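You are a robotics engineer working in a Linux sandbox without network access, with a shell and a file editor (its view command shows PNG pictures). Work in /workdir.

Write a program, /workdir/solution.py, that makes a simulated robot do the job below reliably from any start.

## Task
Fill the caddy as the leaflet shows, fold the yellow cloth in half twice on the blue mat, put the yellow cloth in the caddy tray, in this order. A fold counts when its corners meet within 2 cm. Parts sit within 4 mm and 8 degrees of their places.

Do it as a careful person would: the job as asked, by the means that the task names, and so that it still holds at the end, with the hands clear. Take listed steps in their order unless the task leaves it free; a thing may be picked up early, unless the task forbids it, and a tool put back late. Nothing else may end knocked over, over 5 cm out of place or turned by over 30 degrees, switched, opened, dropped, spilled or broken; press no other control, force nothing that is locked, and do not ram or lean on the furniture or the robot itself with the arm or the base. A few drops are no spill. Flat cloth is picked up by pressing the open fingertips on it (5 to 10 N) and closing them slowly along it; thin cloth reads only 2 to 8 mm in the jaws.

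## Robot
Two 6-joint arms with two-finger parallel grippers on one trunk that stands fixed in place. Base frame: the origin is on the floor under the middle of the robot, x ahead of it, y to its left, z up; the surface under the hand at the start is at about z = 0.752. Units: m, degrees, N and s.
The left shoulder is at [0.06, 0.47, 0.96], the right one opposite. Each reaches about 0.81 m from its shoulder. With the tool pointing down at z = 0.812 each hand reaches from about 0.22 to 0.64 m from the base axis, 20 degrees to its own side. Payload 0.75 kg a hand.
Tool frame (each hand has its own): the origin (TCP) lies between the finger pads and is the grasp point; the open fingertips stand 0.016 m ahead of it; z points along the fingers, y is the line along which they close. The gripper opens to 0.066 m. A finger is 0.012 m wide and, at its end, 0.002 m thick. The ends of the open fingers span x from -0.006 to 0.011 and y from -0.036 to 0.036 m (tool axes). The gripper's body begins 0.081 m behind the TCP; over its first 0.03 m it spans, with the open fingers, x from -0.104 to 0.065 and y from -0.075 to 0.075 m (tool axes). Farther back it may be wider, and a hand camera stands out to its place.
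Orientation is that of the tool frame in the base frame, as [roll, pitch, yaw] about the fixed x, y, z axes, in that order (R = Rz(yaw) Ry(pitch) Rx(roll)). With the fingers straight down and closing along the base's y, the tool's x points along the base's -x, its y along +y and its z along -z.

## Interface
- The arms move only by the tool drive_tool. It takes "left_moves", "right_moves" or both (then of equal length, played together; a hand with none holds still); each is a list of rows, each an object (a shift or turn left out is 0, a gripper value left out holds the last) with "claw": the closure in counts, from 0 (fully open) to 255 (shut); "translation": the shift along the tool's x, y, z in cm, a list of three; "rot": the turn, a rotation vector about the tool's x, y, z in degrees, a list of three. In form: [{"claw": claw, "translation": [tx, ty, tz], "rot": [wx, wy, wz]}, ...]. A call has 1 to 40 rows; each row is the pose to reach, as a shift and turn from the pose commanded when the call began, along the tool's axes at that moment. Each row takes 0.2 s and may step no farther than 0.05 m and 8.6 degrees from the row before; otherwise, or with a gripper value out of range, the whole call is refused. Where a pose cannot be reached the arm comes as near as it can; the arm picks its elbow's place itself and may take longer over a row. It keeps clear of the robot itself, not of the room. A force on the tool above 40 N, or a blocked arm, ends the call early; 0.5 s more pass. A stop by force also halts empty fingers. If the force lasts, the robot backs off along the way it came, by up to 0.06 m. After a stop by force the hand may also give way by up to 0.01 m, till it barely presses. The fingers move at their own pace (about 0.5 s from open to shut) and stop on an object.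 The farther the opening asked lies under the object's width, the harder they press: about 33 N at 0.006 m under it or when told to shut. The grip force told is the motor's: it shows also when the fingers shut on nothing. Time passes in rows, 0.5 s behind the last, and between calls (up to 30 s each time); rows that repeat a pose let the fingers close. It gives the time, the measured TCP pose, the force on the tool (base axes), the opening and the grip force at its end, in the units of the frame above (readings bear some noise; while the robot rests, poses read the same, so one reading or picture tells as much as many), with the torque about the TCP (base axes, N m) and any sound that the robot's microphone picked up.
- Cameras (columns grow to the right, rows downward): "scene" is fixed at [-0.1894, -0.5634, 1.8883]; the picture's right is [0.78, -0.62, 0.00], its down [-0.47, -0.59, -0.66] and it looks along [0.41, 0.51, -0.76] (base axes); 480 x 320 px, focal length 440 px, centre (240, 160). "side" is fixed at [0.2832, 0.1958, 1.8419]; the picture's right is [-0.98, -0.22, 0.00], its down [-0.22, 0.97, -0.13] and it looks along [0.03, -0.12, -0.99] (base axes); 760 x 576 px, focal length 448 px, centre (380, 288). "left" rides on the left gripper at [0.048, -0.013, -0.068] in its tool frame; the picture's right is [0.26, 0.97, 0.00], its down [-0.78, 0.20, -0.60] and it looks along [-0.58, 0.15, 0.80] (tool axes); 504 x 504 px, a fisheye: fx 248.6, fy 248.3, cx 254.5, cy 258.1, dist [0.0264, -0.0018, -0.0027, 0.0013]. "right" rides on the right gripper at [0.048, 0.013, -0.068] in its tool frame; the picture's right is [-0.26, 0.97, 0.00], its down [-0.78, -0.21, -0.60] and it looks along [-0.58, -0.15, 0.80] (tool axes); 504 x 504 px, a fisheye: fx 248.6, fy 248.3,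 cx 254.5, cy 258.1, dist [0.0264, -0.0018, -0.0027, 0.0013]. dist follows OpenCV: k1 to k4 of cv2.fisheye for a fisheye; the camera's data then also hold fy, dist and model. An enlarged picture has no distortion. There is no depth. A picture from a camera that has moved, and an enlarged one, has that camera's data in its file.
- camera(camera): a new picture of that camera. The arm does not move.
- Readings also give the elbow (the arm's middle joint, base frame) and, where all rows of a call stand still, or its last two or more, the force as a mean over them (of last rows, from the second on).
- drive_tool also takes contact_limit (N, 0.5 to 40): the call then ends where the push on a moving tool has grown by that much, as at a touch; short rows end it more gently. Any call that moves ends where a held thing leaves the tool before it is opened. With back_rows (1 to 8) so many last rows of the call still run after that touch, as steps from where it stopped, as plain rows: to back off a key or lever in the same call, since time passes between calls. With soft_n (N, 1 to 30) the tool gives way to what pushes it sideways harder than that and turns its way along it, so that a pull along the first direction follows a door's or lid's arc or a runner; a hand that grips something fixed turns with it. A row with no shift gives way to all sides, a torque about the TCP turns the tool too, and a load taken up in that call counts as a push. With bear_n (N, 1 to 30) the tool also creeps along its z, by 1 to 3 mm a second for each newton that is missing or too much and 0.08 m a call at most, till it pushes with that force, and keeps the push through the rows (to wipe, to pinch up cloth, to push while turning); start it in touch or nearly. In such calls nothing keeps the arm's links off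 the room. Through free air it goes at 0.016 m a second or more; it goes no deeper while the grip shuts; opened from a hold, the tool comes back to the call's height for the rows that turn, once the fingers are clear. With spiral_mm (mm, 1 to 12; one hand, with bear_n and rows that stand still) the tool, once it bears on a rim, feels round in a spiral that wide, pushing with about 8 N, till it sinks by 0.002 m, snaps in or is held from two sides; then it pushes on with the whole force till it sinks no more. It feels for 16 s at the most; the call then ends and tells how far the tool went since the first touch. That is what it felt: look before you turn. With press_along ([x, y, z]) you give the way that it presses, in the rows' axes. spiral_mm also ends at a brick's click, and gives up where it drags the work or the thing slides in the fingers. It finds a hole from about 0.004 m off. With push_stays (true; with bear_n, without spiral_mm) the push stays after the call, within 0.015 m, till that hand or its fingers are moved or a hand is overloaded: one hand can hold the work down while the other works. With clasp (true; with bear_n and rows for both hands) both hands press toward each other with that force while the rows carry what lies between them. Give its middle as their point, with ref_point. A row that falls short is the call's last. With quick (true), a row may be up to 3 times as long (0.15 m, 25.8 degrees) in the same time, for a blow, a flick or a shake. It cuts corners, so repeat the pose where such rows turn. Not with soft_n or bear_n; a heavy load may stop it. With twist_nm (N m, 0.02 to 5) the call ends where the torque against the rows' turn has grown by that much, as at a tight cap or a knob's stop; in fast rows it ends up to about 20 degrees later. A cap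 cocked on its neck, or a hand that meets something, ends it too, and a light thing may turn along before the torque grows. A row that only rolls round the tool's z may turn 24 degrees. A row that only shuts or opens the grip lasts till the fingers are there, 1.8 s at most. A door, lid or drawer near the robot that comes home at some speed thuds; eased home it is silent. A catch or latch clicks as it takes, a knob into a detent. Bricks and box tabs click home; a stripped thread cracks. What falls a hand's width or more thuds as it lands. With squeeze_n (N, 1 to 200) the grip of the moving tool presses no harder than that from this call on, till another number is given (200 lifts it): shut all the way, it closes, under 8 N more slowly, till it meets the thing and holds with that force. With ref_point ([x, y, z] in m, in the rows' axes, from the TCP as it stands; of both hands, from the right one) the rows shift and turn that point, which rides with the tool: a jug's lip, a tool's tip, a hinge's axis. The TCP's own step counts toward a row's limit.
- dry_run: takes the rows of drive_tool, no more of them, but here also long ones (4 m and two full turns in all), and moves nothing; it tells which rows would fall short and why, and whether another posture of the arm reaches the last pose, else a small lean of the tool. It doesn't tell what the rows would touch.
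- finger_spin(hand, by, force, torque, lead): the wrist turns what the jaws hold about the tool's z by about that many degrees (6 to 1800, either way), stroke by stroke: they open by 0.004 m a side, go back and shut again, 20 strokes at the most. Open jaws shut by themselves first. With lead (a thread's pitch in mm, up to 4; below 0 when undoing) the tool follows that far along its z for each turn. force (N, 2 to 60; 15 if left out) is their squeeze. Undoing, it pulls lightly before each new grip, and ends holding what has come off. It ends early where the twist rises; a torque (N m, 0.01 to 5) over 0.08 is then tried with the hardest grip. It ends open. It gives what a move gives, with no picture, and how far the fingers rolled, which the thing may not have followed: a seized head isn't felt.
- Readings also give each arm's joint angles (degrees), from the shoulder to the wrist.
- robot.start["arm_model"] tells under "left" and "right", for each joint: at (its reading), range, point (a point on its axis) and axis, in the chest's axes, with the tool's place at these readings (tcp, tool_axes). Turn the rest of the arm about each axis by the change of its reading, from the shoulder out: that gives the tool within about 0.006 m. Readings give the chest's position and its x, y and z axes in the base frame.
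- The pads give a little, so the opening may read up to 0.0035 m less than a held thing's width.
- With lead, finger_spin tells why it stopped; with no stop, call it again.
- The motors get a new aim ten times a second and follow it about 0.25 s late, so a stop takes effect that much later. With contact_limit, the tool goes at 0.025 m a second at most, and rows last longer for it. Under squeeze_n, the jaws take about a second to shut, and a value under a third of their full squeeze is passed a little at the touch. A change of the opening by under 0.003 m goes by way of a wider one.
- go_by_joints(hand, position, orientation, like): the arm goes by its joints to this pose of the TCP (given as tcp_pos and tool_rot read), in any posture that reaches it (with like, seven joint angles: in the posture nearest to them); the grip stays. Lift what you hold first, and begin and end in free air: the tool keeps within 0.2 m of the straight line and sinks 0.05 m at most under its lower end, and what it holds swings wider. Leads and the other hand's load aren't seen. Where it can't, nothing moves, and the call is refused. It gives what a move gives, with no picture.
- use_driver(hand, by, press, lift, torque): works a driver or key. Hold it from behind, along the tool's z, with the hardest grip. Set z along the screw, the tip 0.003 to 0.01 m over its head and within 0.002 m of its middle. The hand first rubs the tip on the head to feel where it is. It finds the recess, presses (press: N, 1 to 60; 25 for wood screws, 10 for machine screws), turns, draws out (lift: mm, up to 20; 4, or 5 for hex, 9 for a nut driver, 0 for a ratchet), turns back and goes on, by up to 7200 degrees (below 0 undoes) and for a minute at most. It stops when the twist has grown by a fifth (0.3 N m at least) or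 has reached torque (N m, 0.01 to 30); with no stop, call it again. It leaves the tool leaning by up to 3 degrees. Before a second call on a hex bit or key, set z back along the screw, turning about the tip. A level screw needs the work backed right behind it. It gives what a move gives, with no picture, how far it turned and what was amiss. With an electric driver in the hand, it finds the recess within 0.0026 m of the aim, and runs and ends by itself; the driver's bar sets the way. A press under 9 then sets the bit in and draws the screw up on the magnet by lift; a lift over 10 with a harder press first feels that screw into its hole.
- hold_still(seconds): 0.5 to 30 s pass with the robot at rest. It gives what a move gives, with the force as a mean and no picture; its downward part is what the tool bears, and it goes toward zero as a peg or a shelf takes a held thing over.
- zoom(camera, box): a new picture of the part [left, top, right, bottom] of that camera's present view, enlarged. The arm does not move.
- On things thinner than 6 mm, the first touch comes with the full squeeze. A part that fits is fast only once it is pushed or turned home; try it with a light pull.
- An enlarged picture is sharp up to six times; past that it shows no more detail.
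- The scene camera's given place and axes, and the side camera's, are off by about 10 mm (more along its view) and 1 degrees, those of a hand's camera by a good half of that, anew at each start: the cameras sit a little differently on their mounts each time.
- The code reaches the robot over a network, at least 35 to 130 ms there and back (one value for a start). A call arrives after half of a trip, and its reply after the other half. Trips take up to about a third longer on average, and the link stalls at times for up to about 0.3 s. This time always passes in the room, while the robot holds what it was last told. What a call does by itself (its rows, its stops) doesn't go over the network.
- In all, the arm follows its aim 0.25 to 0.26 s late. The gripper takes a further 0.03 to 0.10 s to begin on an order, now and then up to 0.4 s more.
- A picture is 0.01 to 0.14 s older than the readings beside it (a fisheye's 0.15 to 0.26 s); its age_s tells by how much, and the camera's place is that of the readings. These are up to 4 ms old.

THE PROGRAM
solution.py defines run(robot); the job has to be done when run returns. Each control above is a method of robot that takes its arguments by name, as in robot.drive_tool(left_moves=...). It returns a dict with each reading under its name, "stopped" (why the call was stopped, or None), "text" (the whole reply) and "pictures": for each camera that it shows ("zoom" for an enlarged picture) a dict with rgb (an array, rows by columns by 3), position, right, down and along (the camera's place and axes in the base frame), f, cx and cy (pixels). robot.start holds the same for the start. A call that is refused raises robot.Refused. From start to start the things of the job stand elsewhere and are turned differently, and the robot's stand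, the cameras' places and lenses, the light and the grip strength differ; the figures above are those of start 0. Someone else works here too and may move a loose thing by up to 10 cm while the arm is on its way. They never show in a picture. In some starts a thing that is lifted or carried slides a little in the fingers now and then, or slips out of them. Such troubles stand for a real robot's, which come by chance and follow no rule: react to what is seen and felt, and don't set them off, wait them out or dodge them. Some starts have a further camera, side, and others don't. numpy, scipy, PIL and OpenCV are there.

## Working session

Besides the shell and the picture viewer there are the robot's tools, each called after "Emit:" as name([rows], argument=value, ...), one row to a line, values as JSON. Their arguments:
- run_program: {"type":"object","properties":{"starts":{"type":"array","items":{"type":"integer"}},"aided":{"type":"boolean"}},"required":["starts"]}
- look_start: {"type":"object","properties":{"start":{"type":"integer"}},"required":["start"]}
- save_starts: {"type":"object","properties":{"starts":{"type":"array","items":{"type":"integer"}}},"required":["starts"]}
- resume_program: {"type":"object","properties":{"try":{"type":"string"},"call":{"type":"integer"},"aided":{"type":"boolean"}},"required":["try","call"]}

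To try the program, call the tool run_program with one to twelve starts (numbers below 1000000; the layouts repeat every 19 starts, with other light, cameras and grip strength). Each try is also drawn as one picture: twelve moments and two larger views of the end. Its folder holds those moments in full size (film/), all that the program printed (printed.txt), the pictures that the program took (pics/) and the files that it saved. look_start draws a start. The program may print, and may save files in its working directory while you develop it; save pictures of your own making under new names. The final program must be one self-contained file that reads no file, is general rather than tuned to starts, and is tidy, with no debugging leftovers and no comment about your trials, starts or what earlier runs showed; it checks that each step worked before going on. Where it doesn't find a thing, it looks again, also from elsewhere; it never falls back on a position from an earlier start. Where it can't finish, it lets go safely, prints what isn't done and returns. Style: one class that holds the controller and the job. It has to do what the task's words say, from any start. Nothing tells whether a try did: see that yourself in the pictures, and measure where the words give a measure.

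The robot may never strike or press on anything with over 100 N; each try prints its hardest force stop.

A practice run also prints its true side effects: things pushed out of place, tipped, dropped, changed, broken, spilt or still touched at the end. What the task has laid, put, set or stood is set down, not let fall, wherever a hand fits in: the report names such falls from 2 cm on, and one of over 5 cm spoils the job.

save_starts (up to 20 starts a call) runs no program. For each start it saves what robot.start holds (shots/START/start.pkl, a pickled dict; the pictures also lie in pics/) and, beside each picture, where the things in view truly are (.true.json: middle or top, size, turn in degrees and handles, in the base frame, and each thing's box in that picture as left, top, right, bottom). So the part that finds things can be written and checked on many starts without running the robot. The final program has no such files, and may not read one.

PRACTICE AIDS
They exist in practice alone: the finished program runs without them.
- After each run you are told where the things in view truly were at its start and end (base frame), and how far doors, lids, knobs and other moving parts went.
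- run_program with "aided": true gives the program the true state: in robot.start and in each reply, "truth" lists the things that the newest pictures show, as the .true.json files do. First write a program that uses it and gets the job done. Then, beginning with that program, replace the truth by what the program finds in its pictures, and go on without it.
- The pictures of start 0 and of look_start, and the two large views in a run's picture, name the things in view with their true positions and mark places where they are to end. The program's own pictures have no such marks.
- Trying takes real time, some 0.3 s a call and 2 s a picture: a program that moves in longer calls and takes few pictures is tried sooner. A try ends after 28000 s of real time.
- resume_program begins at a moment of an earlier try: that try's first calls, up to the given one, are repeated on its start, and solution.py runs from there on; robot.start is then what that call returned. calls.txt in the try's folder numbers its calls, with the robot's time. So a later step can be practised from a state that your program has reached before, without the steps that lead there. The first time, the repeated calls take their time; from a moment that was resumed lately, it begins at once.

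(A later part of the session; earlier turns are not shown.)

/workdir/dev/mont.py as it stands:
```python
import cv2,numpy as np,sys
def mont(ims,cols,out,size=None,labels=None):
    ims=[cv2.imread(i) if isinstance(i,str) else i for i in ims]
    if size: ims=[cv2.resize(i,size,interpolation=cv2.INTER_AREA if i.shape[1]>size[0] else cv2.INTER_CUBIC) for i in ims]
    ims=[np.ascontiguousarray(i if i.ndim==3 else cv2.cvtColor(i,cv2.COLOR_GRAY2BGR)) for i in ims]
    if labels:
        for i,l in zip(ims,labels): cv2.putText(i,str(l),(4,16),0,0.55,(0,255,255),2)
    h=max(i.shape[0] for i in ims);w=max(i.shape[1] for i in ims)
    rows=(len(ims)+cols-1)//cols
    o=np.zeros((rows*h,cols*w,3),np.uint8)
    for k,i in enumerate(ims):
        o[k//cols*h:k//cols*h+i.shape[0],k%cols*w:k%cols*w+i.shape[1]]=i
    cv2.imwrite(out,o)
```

Emit:
run_program(starts=[0], aided=true)

```text
start 0: the program ran to its end; ended at 6 s after 12 calls; force stops 0; side effects: none; picture: runs/002_start0/film.png
truly, at the start (base frame, m): screen mist bottle middle [0.328, 0.282, 0.806], turned -40.0 degrees; dusting brush middle [0.457, 0.287, 0.796], turned 64.0 degrees; swab box middle [0.379, 0.444, 0.79], turned 41.0 degrees; lens pen middle [0.291, 0.385, 0.796], turned -103.0 degrees; dropper bottle middle [0.282, 0.342, 0.793], turned -98.0 degrees; yellow cloth middle [0.582, 0.351, 0.767], its own corners [[0.47, 0.416, 0.751], [0.478, 0.312, 0.751], [0.663, 0.249, 0.751], [0.667, 0.454, 0.751]], 38% lying open; blue mat top [0.47, 0.04, 0.752], turned -90.0 degrees; caddy tray top [0.405, -0.27, 0.754], turned -90.0 degrees; cleaning caddy middle [0.433, -0.27, 0.767], turned -90.0 degrees
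truly, at the end (base frame, m): screen mist bottle middle [0.328, 0.282, 0.806], turned -40.0 degrees; dusting brush middle [0.457, 0.287, 0.796], turned 64.0 degrees; swab box middle [0.379, 0.444, 0.79], turned 41.0 degrees; lens pen middle [0.291, 0.385, 0.796], turned -103.0 degrees; dropper bottle middle [0.282, 0.342, 0.793], turned -98.0 degrees; yellow cloth middle [0.582, 0.351, 0.767], its own corners [[0.47, 0.416, 0.751], [0.478, 0.312, 0.751], [0.663, 0.249, 0.751], [0.667, 0.454, 0.751]], 38% lying open; blue mat top [0.47, 0.04, 0.752], turned -90.0 degrees; caddy tray top [0.405, -0.27, 0.754], turned -90.0 degrees; cleaning caddy middle [0.433, -0.27, 0.767], turned -90.0 degrees
_moment: [-0.04, 0.02, 0.0]\nright_finger_gap: 0.0659\nright_gripper_force: 0.0\nright_joint angles: [25.7, 22.6, 0.0, 85.4, 0.4, 71.3, 25.3]\nright_elbow: [0.2143, -0.3953, 1.21]\nchest position: [-0.0, -0.0001, 0.9601]\nchest axes: [[1.0, 0.0, 0.0], [0.0, 1.0, 0.0], [0.0, 0.0, 1.0]]', 'time_s': 6.0, 'left_tcp_pos': [0.3522, 0.4633, 1.0734], 'left_tool_rot': [-179.7, -1.1, -179.9], 'left_force': [0.0, -0.9, 0.1], 'left_mean force': [0.12, -0.37, 0.22], 'left_moment': [0.05, 0.06, 0.04], 'left_finger_gap': 0.0659, 'left_gripper_force': 0.0, 'left_joint angles': [1.1, -11.9, 0.0, 100.5, 0.3, 92.5, 1.1], 'left_elbow': [0.0565, 0.4689, 1.2679], 'right_tcp_pos': [0.4722, -0.2698, 0.9221], 'right_tool_rot': [179.3, 0.6, -179.8], 'right_force': [4.0, 1.2, -0.8], 'right_mean force': [4.03, 2.15, -0.23], 'right_moment': [-0.04, 0.02, 0.0], 'right_finger_gap': 0.0659, 'right_gripper_force': 0.0, 'right_joint angles': [25.7, 22.6, 0.0, 85.4, 0.4, 71.3, 25.3], 'right_elbow': [0.2143, -0.3953, 1.21], 'chest position': [-0.0, -0.0001, 0.9601], 'chest axes': [[1.0, 0.0, 0.0], [0.0, 1.0, 0.0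], [0.0, 0.0, 1.0]], 'truth': [{'name': 'screen mist bottle', 'centre': [0.328, 0.282, 0.806], 'size': [0.032, 0.032, 0.112], 'yaw': -40.0, 'tilt': 0, 'foot_top_z': [0.75, 0.862]}, {'name': 'dusting brush', 'centre': [0.457, 0.287, 0.796], 'size': [0.03, 0.03, 0.093], 'yaw': 64.0, 'tilt': 0, 'foot_top_z': [0.75, 0.843]}, {'name': 'swab box', 'centre': [0.379, 0.444, 0.79], 'size': [0.026, 0.026, 0.08], 'yaw': 41.0, 'tilt': 0, 'foot_top_z': [0.75, 0.83]}, {'name': 'lens pen', 'centre': [0.291, 0.385, 0.796], 'size': [0.02, 0.02, 0.092], 'yaw': -103.0, 'tilt': 0, 'foot_top_z': [0.75, 0.842]}, {'name': 'dropper bottle', 'centre': [0.282, 0.342, 0.793], 'size': [0.023, 0.023, 0.086], 'yaw': -98.0, 'tilt': 0, 'foot_top_z': [0.75, 0.836]}, {'name': 'yellow cloth', 'centre': [0.582, 0.351, 0.767], 'corners': [[0.47, 0.416, 0.751], [0.478, 0.312, 0.751], [0.68, 0.263, 0.765], [0.667, 0.454, 0.751]], 'top_z': 0.805, 'own_corners': [[0.47, 0.416, 0.751], [0.478, 0.312, 0.751], [0.663, 0.249, 0.751], [0.667, 0.454, 0.751]], 'lies_open': 0.38}, {'name': 'blue mat', 'top': [0.47, 0.04, 0.752], 'size': [0.36, 0.36], 'yaw': -90.0}, {'name': 'caddy tray', 'top': [0.405, -0.27, 0.754], 'size': [0.19, 0.19], 'yaw': -90.0}, {'name': 'cleaning caddy', 'centre': [0.433, -0.27, 0.767], 'size': [0.2, 0.256, 0.034], 'yaw': -90.0, 'tilt': 0, 'foot_top_z': [0.75, 0.784]}], 'pictures': {}}
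['Refused', 'start']
```

```bash
cd /workdir; ls -R runs/002_start0; cat runs/002_start0/calls.txt | cut -c1-200; cut -c1-900 runs/002_start0/printed.txt | grep -v "^left_\|chest"
```

```text
runs/002_start0:
calls.txt
film
film.png
pics
printed.txt
solution.py

runs/002_start0/film:
00_0s.png
01_0s.png
02_0s.png
03_4s.png
04_4s.png
05_4s.png
06_4s.png
07_4s.png
08_4s.png
09_6s.png
10_6s.png
11_6s.png

runs/002_start0/pics:
000_left.json
000_left.png
000_right.json
000_right.png
000_scene.json
000_scene.png
000_side.json
000_side.png
002_right.json
002_right.png
003_zoom.json
003_zoom.png
005_right.json
005_right.png
006_zoom.json
006_zoom.png
007_scene.json
007_scene.png
008_zoom.json
008_zoom.png
009_zoom.json
009_zoom.png
010_zoom.json
010_zoom.png
1 1.6 s drive_tool
2 1.7 s camera
3 1.9 s zoom
4 3.7 s drive_tool
5 3.8 s camera
6 3.9 s zoom
7 4.0 s camera
8 4.1 s zoom
9 4.2 s zoom
10 4.3 s zoom
11 4.4 s dry_run
12 6.0 s hold_still
time_s: 1.6
right_tcp_pos: [0.5007, -0.0788, 0.9911]
right_tool_rot: [-179.7, 28.5, 179.6]
right_force: [5.1, 5.6, 1.0]
right_moment: [0.07, 0.08, -0.01]
right_finger_gap: 0.0659
right_gripper_force: 0.1
right_joint angles: [48.7, 35.6, 0.0, 55.0, -22.5, 71.5, 52.8]
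right_elbow: [0.2058, -0.3043, 1.1695]
right joints allow a turn about the tool's z of: [120.0, -220.0]
2.0006654262542725 taken ['stopped', 'text', 'taken', 'truth', 'pictures']
1.3085203170776367 1.26 times; it has an f, cx and cy of its own {'position': array([ 0.4271, -0.0659,  1.0286]), 'right': array([0.2268, 0.9664, 0.1213]), 'down': array([ 0.3908, -0.2043,  0.8975]), 'along': array([ 0.8921, -0.1562, -0.424 ]), 'f': 314.3, 'cx': 261.8, 'cy': 269.7, 'age_s': 0.189, 'rgb': (504, 504, 3)}
time_s: 3.7
right_tcp_pos: [0.4739, -0.2698, 0.9224]
right_tool_rot: [179.4, 0.9, -179.7]
right_force: [3.9, 1.9, -0.2]
right_moment: [0.01, -0.02, -0.03]
right_finger_gap: 0.0659
right_gripper_force: 0.1
right_joint angles: [25.8, 22.6, 0.0, 85.2, 0.2, 71.1, 25.4]
right_elbow: [0.2143, -0.3953, 1.21]
right joints allow a turn about the tool's z of: [150.0, -200.0]
2.30 times; it has an f, cx and cy of its own {'position': array([0.2832, 0.1958, 1.8419]), 'right': array([-0.9758, -0.2187,  0.    ]), 'down': array([-0.217 ,  0.9681, -0.1253]), 'along': array([ 0.0274, -0.1222, -0.9921]), 'f': 1031.6, 'cx': 875.5, 'cy': 479.2, 'age_s': 0.056, 'rgb': (576, 760, 3)}
{'stopped': None, 'text': 'right hand would fall short: row 1, 2 (row 1: the arm is stretched; short by 0.08 m and 0.0 degrees; no clear posture reaches the last pose from here)', 'right hand would fall short': 'row 1, 2 (row 1: the arm is stretched; short by 0.08 m and 0.0 degrees; no clear posture reaches the last pose from here)', 'truth': [{'name': 'screen mist bottle', 'centre': [0.328, 0.282, 0.806], 'size': [0.032, 0.032, 0.112], 'yaw': -40.0, 'tilt': 0, 'foot_top_z': [0.75, 0.862]}, {'name': 'dusting brush', 'centre': [0.457, 0.287, 0.796], 'size': [0.03, 0.03, 0.093], 'yaw': 64.0, 'tilt': 0, 'foot_top_z': [0.75, 0.843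]}, {'name': 'swab box', 'centre': [0.379, 0.444, 0.79], 'size': [0.026, 0.026, 0.08], 'yaw': 41.0, 'tilt': 0, 'foot_top_z': [0.75, 0.83]}, {'name': 'lens pen', 'centre': [0.291, 0.385, 0.796], 'size': [0.02, 0.02, 0.092], 'yaw': -103.0, 'tilt': 0, 'foot_top_z': [0.
['Refused', 'start']
```

```bash
cd /workdir; python3 -c "
import sys;sys.path.insert(0,'dev')
from mont import *
p='runs/002_start0/pics/'
mont([p+n+'.png' for n in ['002_right','003_zoom','005_right','006_zoom','007_scene','010_zoom']],3,'v/a.png')
mont([p+n+'.png' for n in ['008_zoom','009_zoom']],2,'v/b.png')
"; grep real runs/002_start0/printed.txt
```

```text
real 1.4413225650787354 ['stopped', 'text', 'time_s', 'left_tcp_pos', 'left_tool_rot', 'left_force', 'left_moment', 'left_finger_gap', 'left_gripper_force', 'left_joint angles', 'left_elbow', 'right_tcp_pos', 'right_tool_rot', 'right_force', 'right_moment', 'right_finger_gap', 'right_gripper_force', 'right_joint angles', 'right_elbow', "right joints allow a turn about the tool's z of", 'chest position', 'chest axes', 'truth', 'pictures'] []
real 1.7789745330810547 ['stopped', 'text', 'time_s', 'left_tcp_pos', 'left_tool_rot', 'left_force', 'left_moment', 'left_finger_gap', 'left_gripper_force', 'left_joint angles', 'left_elbow', 'right_tcp_pos', 'right_tool_rot', 'right_force', 'right_moment', 'right_finger_gap', 'right_gripper_force', 'right_joint angles', 'right_elbow', "right joints allow a turn about the tool's z of", 'chest position', 'chest axes', 'truth', 'pictures'] []
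```

View /workdir/v/a.png

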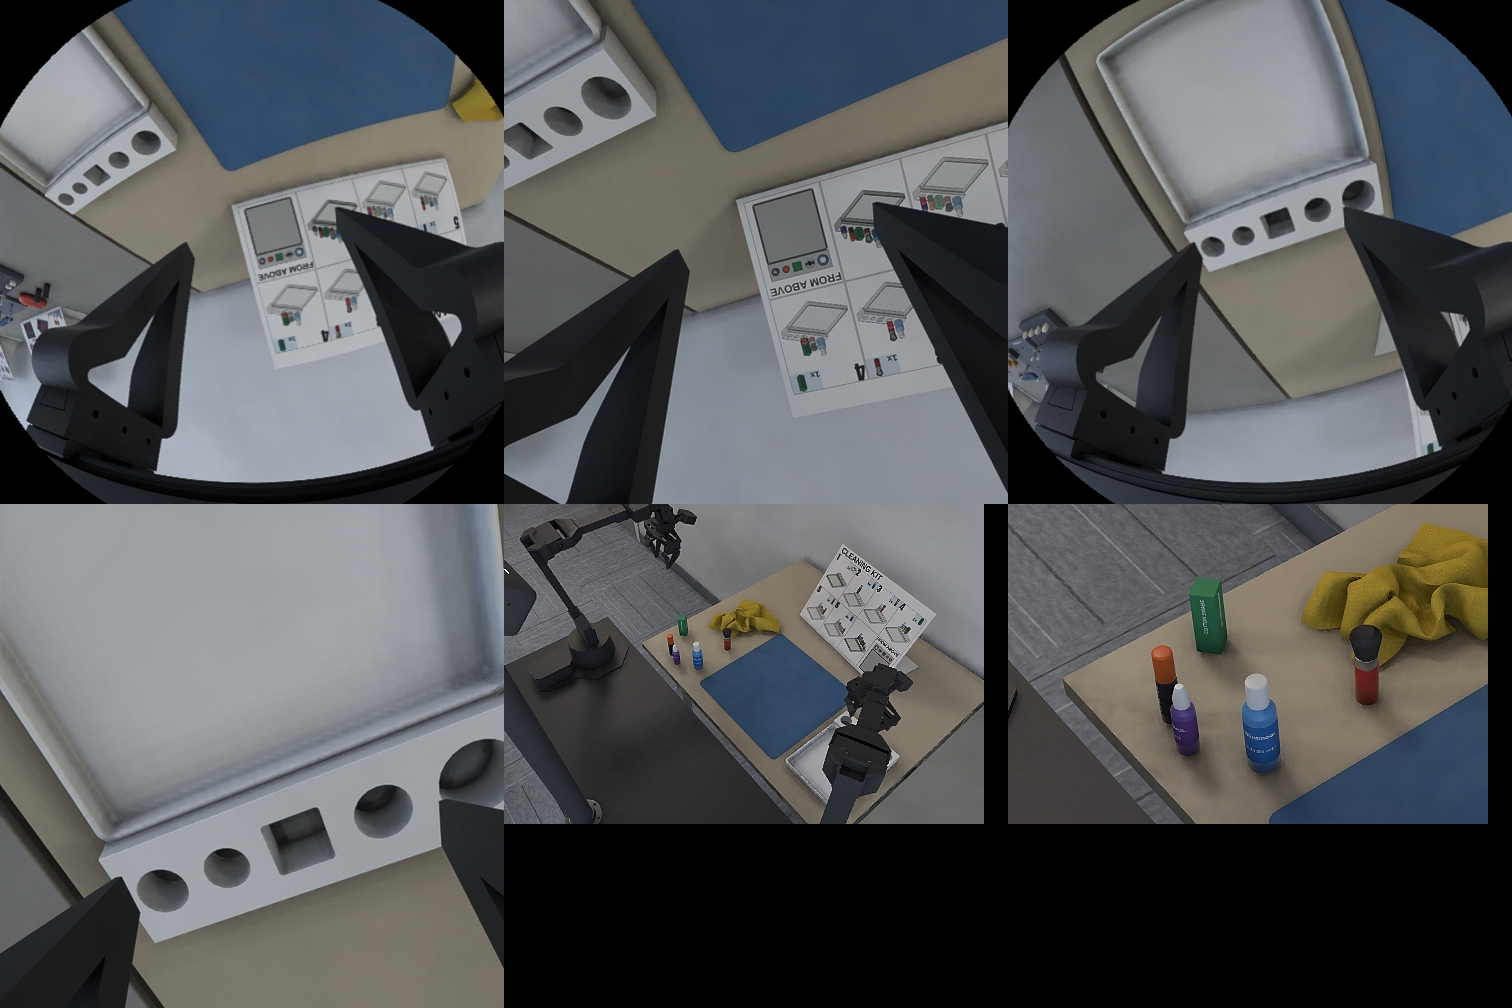

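View /workdir/v/b.png

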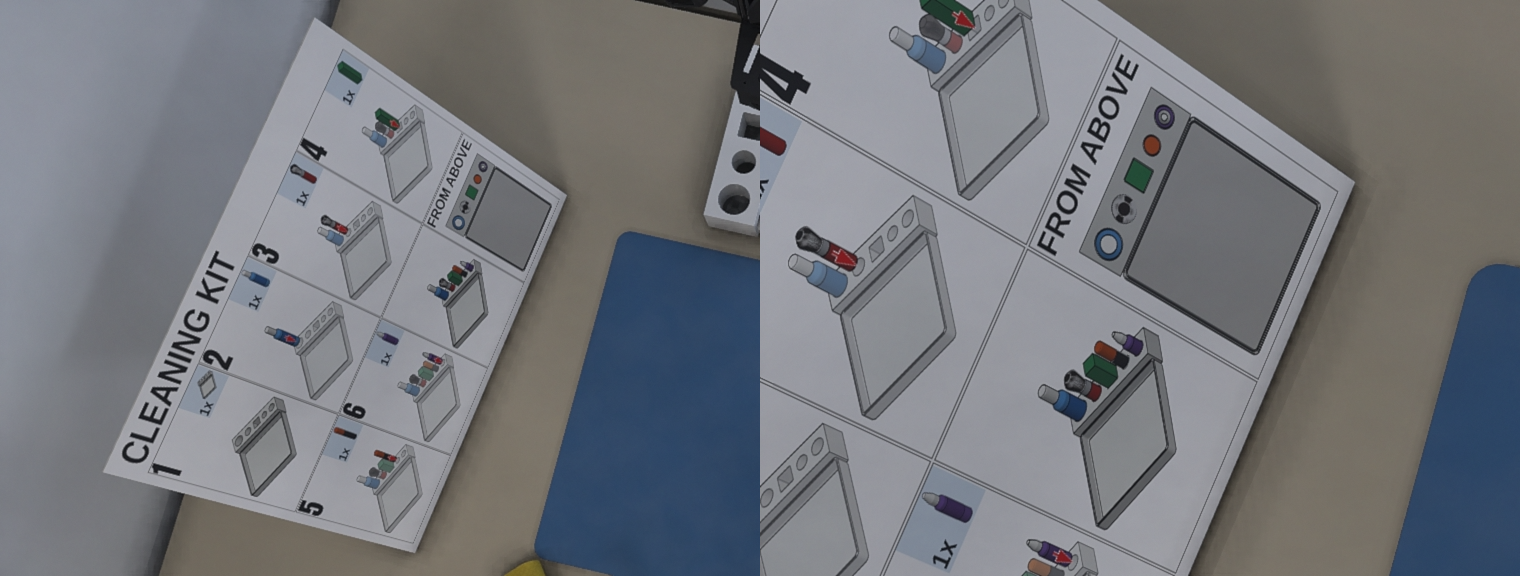

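```bash
cd /workdir; cat > dev/geo.py <<'E'
import numpy as np, cv2
def project(p,P):
    P=np.asarray(P,float); d=P-np.asarray(p['position'])
    x=d@np.asarray(p['right']);y=d@np.asarray(p['down']);z=d@np.asarray(p['along'])
    if p.get('model')=='fisheye':
        r=np.hypot(x,y)+1e-12; t=np.arctan2(r,z);k=p['dist']
        td=t*(1+k[0]*t**2+k[1]*t**4+k[2]*t**6+k[3]*t**8)
        return np.stack([p['f']*td*x/r+p['cx'],p['fy']*td*y/r+p['cy']],-1)
    return np.stack([p['f']*x/z+p['cx'],p['f']*y/z+p['cy']],-1)
def ortho(p,x0,x1,y0,y1,z,res):
    X,Y=np.meshgrid(np.arange(x1,x0,-res),np.arange(y1,y0,-res),indexing='ij')
    uv=project(p,np.stack([X,Y,np.full_like(X,z)],-1)).astype(np.float32)
    return cv2.remap(p['rgb'],uv[...,0]-.5,uv[...,1]-.5,cv2.INTER_CUBIC)
E
python3 -c "
import sys;sys.path.insert(0,'dev')
from mont import *;from geo import *
import pickle
L=[]
for s in range(19):
    d=pickle.load(open(f'shots/{s}/start.pkl','rb'));p=d['pictures']['side']
    print(s,p['position'],p['f'],p['rgb'].shape,d['pictures']['left']['f'],d['pictures']['left']['cx'],d['pictures']['left']['cy'])
    L.append(ortho(p,0.2,1.0,-0.5,0.65,0.752,0.003)[...,::-1])
mont(L,4,'v/a.png',labels=range(19))
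"
```

```text
0 [0.2832 0.1958 1.8419] 447.7 (576, 760, 3) 248.6 254.5 258.1
1 [ 0.3104 -0.068   1.7861] 503.9 (576, 760, 3) 248.6 254.5 258.1
2 [0.2449 0.2043 1.7894] 477.0 (576, 760, 3) 248.6 254.5 258.1
3 [ 0.2539 -0.0647  1.7971] 605.8 (576, 760, 3) 248.6 254.5 258.1
4 [0.1522 0.1657 1.7947] 523.4 (576, 760, 3) 248.6 254.5 258.1
5 [0.2801 0.1076 1.8612] 543.9 (576, 760, 3) 248.6 254.5 258.1
6 [ 0.2003 -0.0311  1.8441] 612.8 (576, 760, 3) 248.6 254.5 258.1
7 [ 0.2512 -0.1367  1.7562] 594.9 (576, 760, 3) 248.6 254.5 258.1
8 [0.1873 0.0505 1.8468] 609.6 (576, 760, 3) 248.6 254.5 258.1
9 [ 0.2601 -0.0232  1.797 ] 606.2 (576, 760, 3) 248.6 254.5 258.1
10 [ 0.082  -0.049   2.1535] 777.5 (576, 760, 3) 248.6 254.5 258.1
11 [0.4389 0.2446 2.2432] 739.5 (576, 760, 3) 248.6 254.5 258.1
12 [ 1.6420e-01 -1.5000e-03  1.7965e+00] 654.4 (576, 760, 3) 248.6 254.5 258.1
13 [ 0.0659 -0.2111  2.1248] 791.3 (576, 760, 3) 248.6 254.5 258.1
14 [0.2896 0.2235 1.8208] 448.9 (576, 760, 3) 248.6 254.5 258.1
15 [0.1574 0.0349 1.8694] 599.8 (576, 760, 3) 248.6 254.5 258.1
16 [ 0.3513 -0.1544  1.7852] 586.7 (576, 760, 3) 248.6 254.5 258.1
17 [ 0.2459 -0.0694  1.7699] 603.7 (576, 760, 3) 248.6 254.5 258.1
18 [ 0.1848 -0.0262  1.8392] 735.8 (576, 760, 3) 248.6 254.5 258.1
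```

View /workdir/v/a.png

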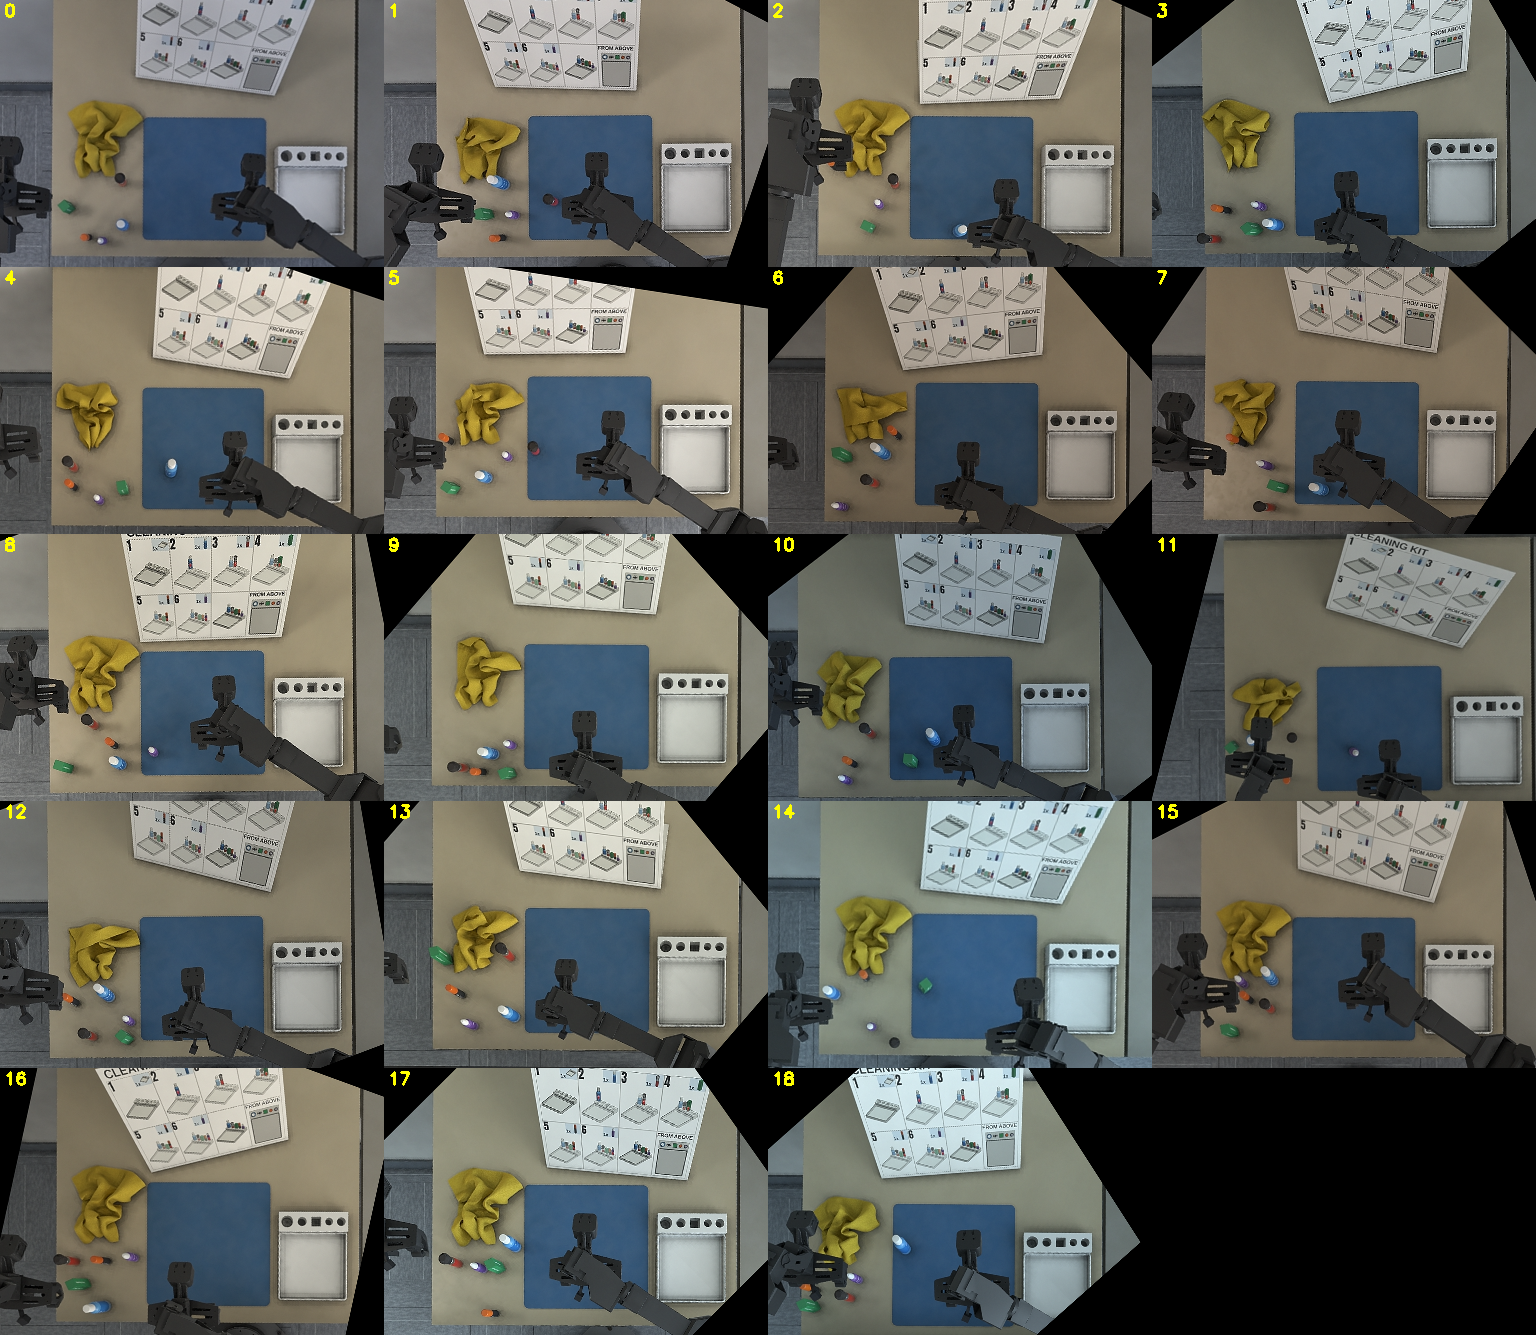

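Emit:
save_starts(starts=[20,21,22,23,24,25,26,27,28,29,1000,1001,1002,1003,54321,54322,54323,900001,900002,900003])

```text
shots/20: start.pkl, pics/000_scene.true.json, pics/000_right.true.json, pics/000_left.true.json, pics/000_side.true.json
shots/21: start.pkl, pics/000_scene.true.json, pics/000_right.true.json, pics/000_left.true.json, pics/000_side.true.json
shots/22: start.pkl, pics/000_scene.true.json, pics/000_right.true.json, pics/000_left.true.json, pics/000_side.true.json
shots/23: start.pkl, pics/000_scene.true.json, pics/000_right.true.json, pics/000_left.true.json, pics/000_side.true.json
shots/24: start.pkl, pics/000_scene.true.json, pics/000_right.true.json, pics/000_left.true.json, pics/000_side.true.json
shots/25: start.pkl, pics/000_scene.true.json, pics/000_right.true.json, pics/000_left.true.json, pics/000_side.true.json
shots/26: start.pkl, pics/000_scene.true.json, pics/000_right.true.json, pics/000_left.true.json, pics/000_side.true.json
shots/27: start.pkl, pics/000_scene.true.json, pics/000_right.true.json, pics/000_left.true.json, pics/000_side.true.json
shots/28: start.pkl, pics/000_scene.true.json, pics/000_right.true.json, pics/000_left.true.json, pics/000_side.true.json
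shots/29: start.pkl, pics/000_scene.true.json, pics/000_right.true.json, pics/000_left.true.json, pics/000_side.true.json
shots/1000: start.pkl, pics/000_scene.true.json, pics/000_right.true.json, pics/000_left.true.json, pics/000_side.true.json
shots/1001: start.pkl, pics/000_scene.true.json, pics/000_right.true.json, pics/000_left.true.json, pics/000_side.true.json
shots/1002: start.pkl, pics/000_scene.true.json, pics/000_right.true.json, pics/000_left.true.json, pics/000_side.true.json
shots/1003: start.pkl, pics/000_scene.true.json, pics/000_right.true.json, pics/000_left.true.json, pics/000_side.true.json
shots/54321: start.pkl, pics/000_scene.true.json, pics/000_right.true.json, pics/000_left.true.json, pics/000_side.true.json
shots/54322: start.pkl, pics/000_scene.true.json, pics/000_right.true.json, pics/000_left.true.json, pics/000_side.true.json
shots/54323: start.pkl, pics/000_scene.true.json, pics/000_right.true.json, pics/000_left.true.json, pics/000_side.true.json
shots/900001: start.pkl, pics/000_scene.true.json, pics/000_right.true.json, pics/000_left.true.json, pics/000_side.true.json
shots/900002: start.pkl, pics/000_scene.true.json, pics/000_right.true.json, pics/000_left.true.json, pics/000_side.true.json
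shots/900003: start.pkl, pics/000_scene.true.json, pics/000_right.true.json, pics/000_left.true.json, pics/000_side.true.json
```

```bash
cd /workdir; python3 -c "
import json,glob,pickle,os
for s in sorted(int(x) for x in os.listdir('shots')):
    if s<19 and s not in(1,2,3): continue
    T={}
    for f in glob.glob(f'shots/{s}/pics/*.true.json'):
        for t in json.load(open(f))['things']: T[t['name']]=t
    d=pickle.load(open(f'shots/{s}/start.pkl','rb'))
    print(s,s%19, list(d['pictures']), d['left_tcp_pos'], d['pictures']['scene']['position'],d['pictures']['scene']['f'],T['blue mat']['top'],T['swab box']['centre'],T['yellow cloth']['centre'])
"
```

```text
1 1 ['scene', 'right', 'left', 'side'] [0.3535, 0.3072, 1.0395] [-0.4445 -0.7127  2.0765] 439.6 [0.47, 0.04, 0.752] [0.361, 0.344, 0.79] [0.555, 0.356, 0.767]
2 2 ['scene', 'right', 'left', 'side'] [0.4241, 0.3993, 1.0848] [ 0.333  -0.6672  1.4544] 301.8 [0.47, 0.04, 0.752] [0.318, 0.345, 0.79] [0.582, 0.351, 0.767]
3 3 ['scene', 'right', 'left', 'side'] [0.3372, 0.4614, 1.066] [ 0.6558 -0.5427  1.5441] 298.3 [0.47, 0.04, 0.752] [0.307, 0.341, 0.79] [0.585, 0.385, 0.767]
19 0 ['scene', 'right', 'left', 'side'] [0.3016, 0.4173, 1.0839] [-0.1128 -0.5147  1.9609] 439.6 [0.47, 0.04, 0.752] [0.379, 0.444, 0.79] [0.582, 0.351, 0.767]
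20 1 ['scene', 'right', 'left', 'side'] [0.3894, 0.4202, 1.026] [-0.4935 -0.7899  1.9767] 439.6 [0.47, 0.04, 0.752] [0.361, 0.344, 0.79] [0.555, 0.356, 0.767]
21 2 ['scene', 'right', 'left', 'side'] [0.3496, 0.3853, 1.0658] [ 0.3337 -0.6289  1.4976] 303.9 [0.47, 0.04, 0.752] [0.318, 0.345, 0.79] [0.582, 0.351, 0.767]
22 3 ['scene', 'right', 'left', 'side'] [0.3151, 0.4418, 1.0757] [0.9036 0.2399 1.6484] 335.5 [0.47, 0.04, 0.752] [0.307, 0.341, 0.79] [0.585, 0.385, 0.767]
23 4 ['scene', 'right', 'left', 'side'] [0.3638, 0.4134, 1.0666] [-0.4864 -0.7344  2.1066] 439.6 [0.47, 0.04, 0.752] [0.342, 0.28, 0.79] [0.568, 0.377, 0.768]
24 5 ['scene', 'right', 'left', 'side'] [0.3215, 0.305, 1.0737] [0.1156 0.8439 1.3639] 439.6 [0.47, 0.04, 0.752] [0.32, 0.443, 0.79] [0.546, 0.358, 0.771]
25 6 ['scene', 'right', 'left', 'side'] [0.3834, 0.4499, 0.9885] [ 0.8703 -0.7732  1.7958] 420.8 [0.47, 0.04, 0.752] [0.427, 0.429, 0.79] [0.563, 0.367, 0.765]
26 7 ['scene', 'right', 'left', 'side'] [0.3336, 0.336, 1.0816] [0.0242 1.0177 1.5461] 439.6 [0.47, 0.04, 0.752] [0.334, 0.259, 0.79] [0.565, 0.364, 0.767]
27 8 ['scene', 'right', 'left', 'side'] [0.3967, 0.4281, 1.0698] [-0.0311 -0.7528  1.8415] 439.6 [0.47, 0.04, 0.752] [0.308, 0.443, 0.79] [0.582, 0.351, 0.767]
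28 9 ['scene', 'right', 'left', 'side'] [0.3077, 0.426, 1.0215] [-0.2037 -0.4902  1.86  ] 439.6 [0.47, 0.04, 0.752] [0.272, 0.264, 0.79] [0.568, 0.346, 0.768]
29 10 ['scene', 'right', 'left', 'side'] [0.325, 0.4668, 1.0368] [-0.6651 -0.6837  1.9737] 439.6 [0.47, 0.09, 0.752] [0.335, 0.204, 0.792] [0.556, 0.401, 0.768]
1000 12 ['scene', 'right', 'left', 'side'] [0.3782, 0.4367, 1.0851] [-0.2854 -0.7652  1.5858] 439.6 [0.47, 0.04, 0.752] [0.29, 0.263, 0.79] [0.555, 0.346, 0.768]
1001 13 ['scene', 'right', 'left', 'side'] [0.3424, 0.351, 1.0937] [0.3584 0.6984 1.6015] 313.0 [0.47, 0.04, 0.752] [0.498, 0.455, 0.79] [0.566, 0.36, 0.768]
1002 14 ['scene', 'right', 'left', 'side'] [0.4006, 0.4461, 0.9941] [ 0.8507 -0.5949  1.3901] 334.9 [0.47, 0.04, 0.752] [0.436, 0.187, 0.792] [0.582, 0.351, 0.767]
1003 15 ['scene', 'right', 'left', 'side'] [0.3556, 0.447, 1.0765] [0.4132 0.7865 1.573 ] 342.3 [0.47, 0.04, 0.752] [0.307, 0.398, 0.79] [0.582, 0.351, 0.767]
54321 0 ['scene', 'right', 'left', 'side'] [0.2834, 0.3455, 1.0528] [-0.0173 -0.3864  1.639 ] 382.1 [0.47, 0.04, 0.752] [0.379, 0.444, 0.79] [0.582, 0.351, 0.767]
54322 1 ['scene', 'right', 'left', 'side'] [0.3465, 0.3484, 1.0617] [0.0772 0.9082 1.7282] 439.6 [0.47, 0.04, 0.752] [0.361, 0.344, 0.79] [0.555, 0.356, 0.767]
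54323 2 ['scene', 'right', 'left', 'side'] [0.3612, 0.3732, 0.9863] [-0.2811  0.9573  2.1143] 439.6 [0.47, 0.04, 0.752] [0.318, 0.345, 0.79] [0.582, 0.351, 0.767]
900001 9 ['scene', 'right', 'left', 'side'] [0.3516, 0.4055, 1.0986] [ 0.0091 -0.3813  1.6101] 363.3 [0.47, 0.04, 0.752] [0.272, 0.264, 0.79] [0.568, 0.346, 0.768]
900002 10 ['scene', 'right', 'left', 'side'] [0.3808, 0.3858, 1.0904] [-0.6324 -0.8014  1.9146] 439.6 [0.47, 0.09, 0.752] [0.335, 0.204, 0.792] [0.556, 0.401, 0.768]
900003 11 ['scene', 'right', 'left', 'side'] [0.3938, 0.3558, 1.0066] [-0.1309 -0.6192  1.9391] 439.6 [0.42, -0.01, 0.752] [0.37, 0.425, 0.79] [0.509, 0.315, 0.771]
```

```bash
cd /workdir
cat > dev/core0.py <<'E'
import numpy as np, cv2, time, pickle, os
from scipy.spatial.transform import Rotation as Rot
D=np.diag([-1.,1,-1])
def Rz(a): return Rot.from_euler('z',a,degrees=True).as_matrix()
def ori(yaw=0,tilt=0,toward=0):
    t=np.radians(toward)
    return Rot.from_rotvec(np.radians(tilt)*np.array([np.sin(t),-np.cos(t),0])).as_matrix()@Rz(yaw)@D
class B:
    def __init__(s,robot):
        s.robot=robot;s.r=robot.start;s.log=[]
        if 'left_tcp_pos' not in s.r: s.r=robot.hold_still(seconds=0.5)
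    def pose(s,h): return np.array(s.r[h+'_tcp_pos']),Rot.from_euler('xyz',s.r[h+'_tool_rot'],degrees=True).as_matrix()
    def rows(s,h,p,R,n=None,step=0.04,claw=None):
        p0,R0=s.pose(h)
        if R is None: R=R0
        d=R0.T@(np.array(p)-p0); w=Rot.from_matrix(R0.T@R).as_rotvec(degrees=True)
        n=n or int(max(np.linalg.norm(d)/step,np.linalg.norm(w)/8))+1
        rows=[dict(translation=list(d*100*(i+1)/n),rot=list(w*(i+1)/n)) for i in range(n)]
        if claw is not None:
            for r in rows: r['claw']=claw
        return rows
    def move(s,h,p,R=None,step=0.04,claw=None,**kw):
        s.r=s.robot.drive_tool(**{h+'_moves':s.rows(h,p,R,step=step,claw=claw)},**kw)
        if s.r['stopped']: print('stopped',s.r['stopped'])
    def move2(s,pl,Rl,pr,Rr,step=0.04,**kw):
        n=max(len(s.rows('left',pl,Rl,step=step)),len(s.rows('right',pr,Rr,step=step)))
        s.r=s.robot.drive_tool(left_moves=s.rows('left',pl,Rl,n),right_moves=s.rows('right',pr,Rr,n),**kw)
        if s.r['stopped']: print('stopped',s.r['stopped'])
    def claw(s,h,c,n=1,**kw):
        s.r=s.robot.drive_tool(**{h+'_moves':[dict(claw=c)]*n},**kw)
    def show(s,h,tag=''):
        r=s.r;print(tag,r['time_s'],h,r[h+'_tcp_pos'],r[h+'_tool_rot'],'F',r[h+'_force'],'gap',r[h+'_finger_gap'],r[h+'_gripper_force'],r['stopped'] or '')
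    def pic(s,cam,box=None):
        c=s.robot.zoom(camera=cam,box=[int(b) for b in box]) if box is not None else s.robot.camera(camera=cam)
        p=c['pictures']['zoom' if box is not None else cam]
        s.truth=c.get('truth')
        s.log.append(dict(cam=cam,pic=p,r={k:v for k,v in s.r.items() if k not in('pictures','text')},truth=s.truth))
        return p
    def zoom_at(s,cam,P,half):
        p=s.robot.start['pictures'][cam] if cam in s.robot.start.get('pictures',{}) else None
        if p is None:
            if not hasattr(s,'c_'+cam): setattr(s,'c_'+cam,s.robot.camera(camera=cam)['pictures'][cam])
            p=getattr(s,'c_'+cam)
        d=np.array(P)-p['position'];z=d@p['along'];u=p['f']*(d@p['right'])/z+p['cx'];v=p['f']*(d@p['down'])/z+p['cy'];k=p['f']*half/z
        H,W=p['rgb'].shape[:2]
        return s.pic(cam,[max(0,u-k),max(0,v-k),min(W,u+k),min(H,v+k)])
    def save(s): pickle.dump(s.log,open('log.pkl','wb'))
E
cat > dev/e1.py <<'E'
def run(robot):
    b=B(robot); print(os.getcwd(),os.listdir('.'))
    rng=np.random.default_rng(0)
    b.move('right',[0.35,-0.35,1.0],ori())
    for h,sg in(('left',1),('right',-1)):
        poses=[(0.35,0.3,1.0,0,0),(0.35,0.3,0.93,-60,0),(0.45,0.3,0.95,-90,0),(0.35,0.1,0.95,0,0),(0.33,0.0,0.9,0,0),(0.33,0.0,0.9,-45,0),(0.33,0.0,0.9,-90,0),(0.33,0.0,0.9,45,0),(0.45,0.1,0.9,0,0),(0.55,0.1,0.92,-30,25),(0.5,0.0,0.92,-45,40),(0.53,0.25,0.92,-90,0),(0.53,0.25,0.92,-135,0),(0.4,0.15,1.05,-30,0),(0.33,0.0,0.9,0,0),(0.35,0.3,1.0,0,0)]
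        for x,y,z,yaw,tilt in poses:
            az=np.degrees(np.arctan2(sg*y-sg*0.47,x-0.06))
            b.move(h,[x,sg*y,z],ori(sg*yaw,tilt,az)); b.show(h)
            b.pic(h)
        b.claw(h,128);b.show(h);b.pic(h);b.claw(h,255);b.show(h);b.pic(h);b.claw(h,0)
        b.move(h,[0.3,sg*0.5,1.05],ori())
    b.pic('side');b.pic('scene')
    for t in robot.start['truth']:
        if t['name'] in('lens pen','dusting brush','swab box'):
            b.zoom_at('scene',t['centre'],0.11)
    b.save()
E
cat dev/core0.py dev/e1.py > solution.py
```

```text
(no output)
```

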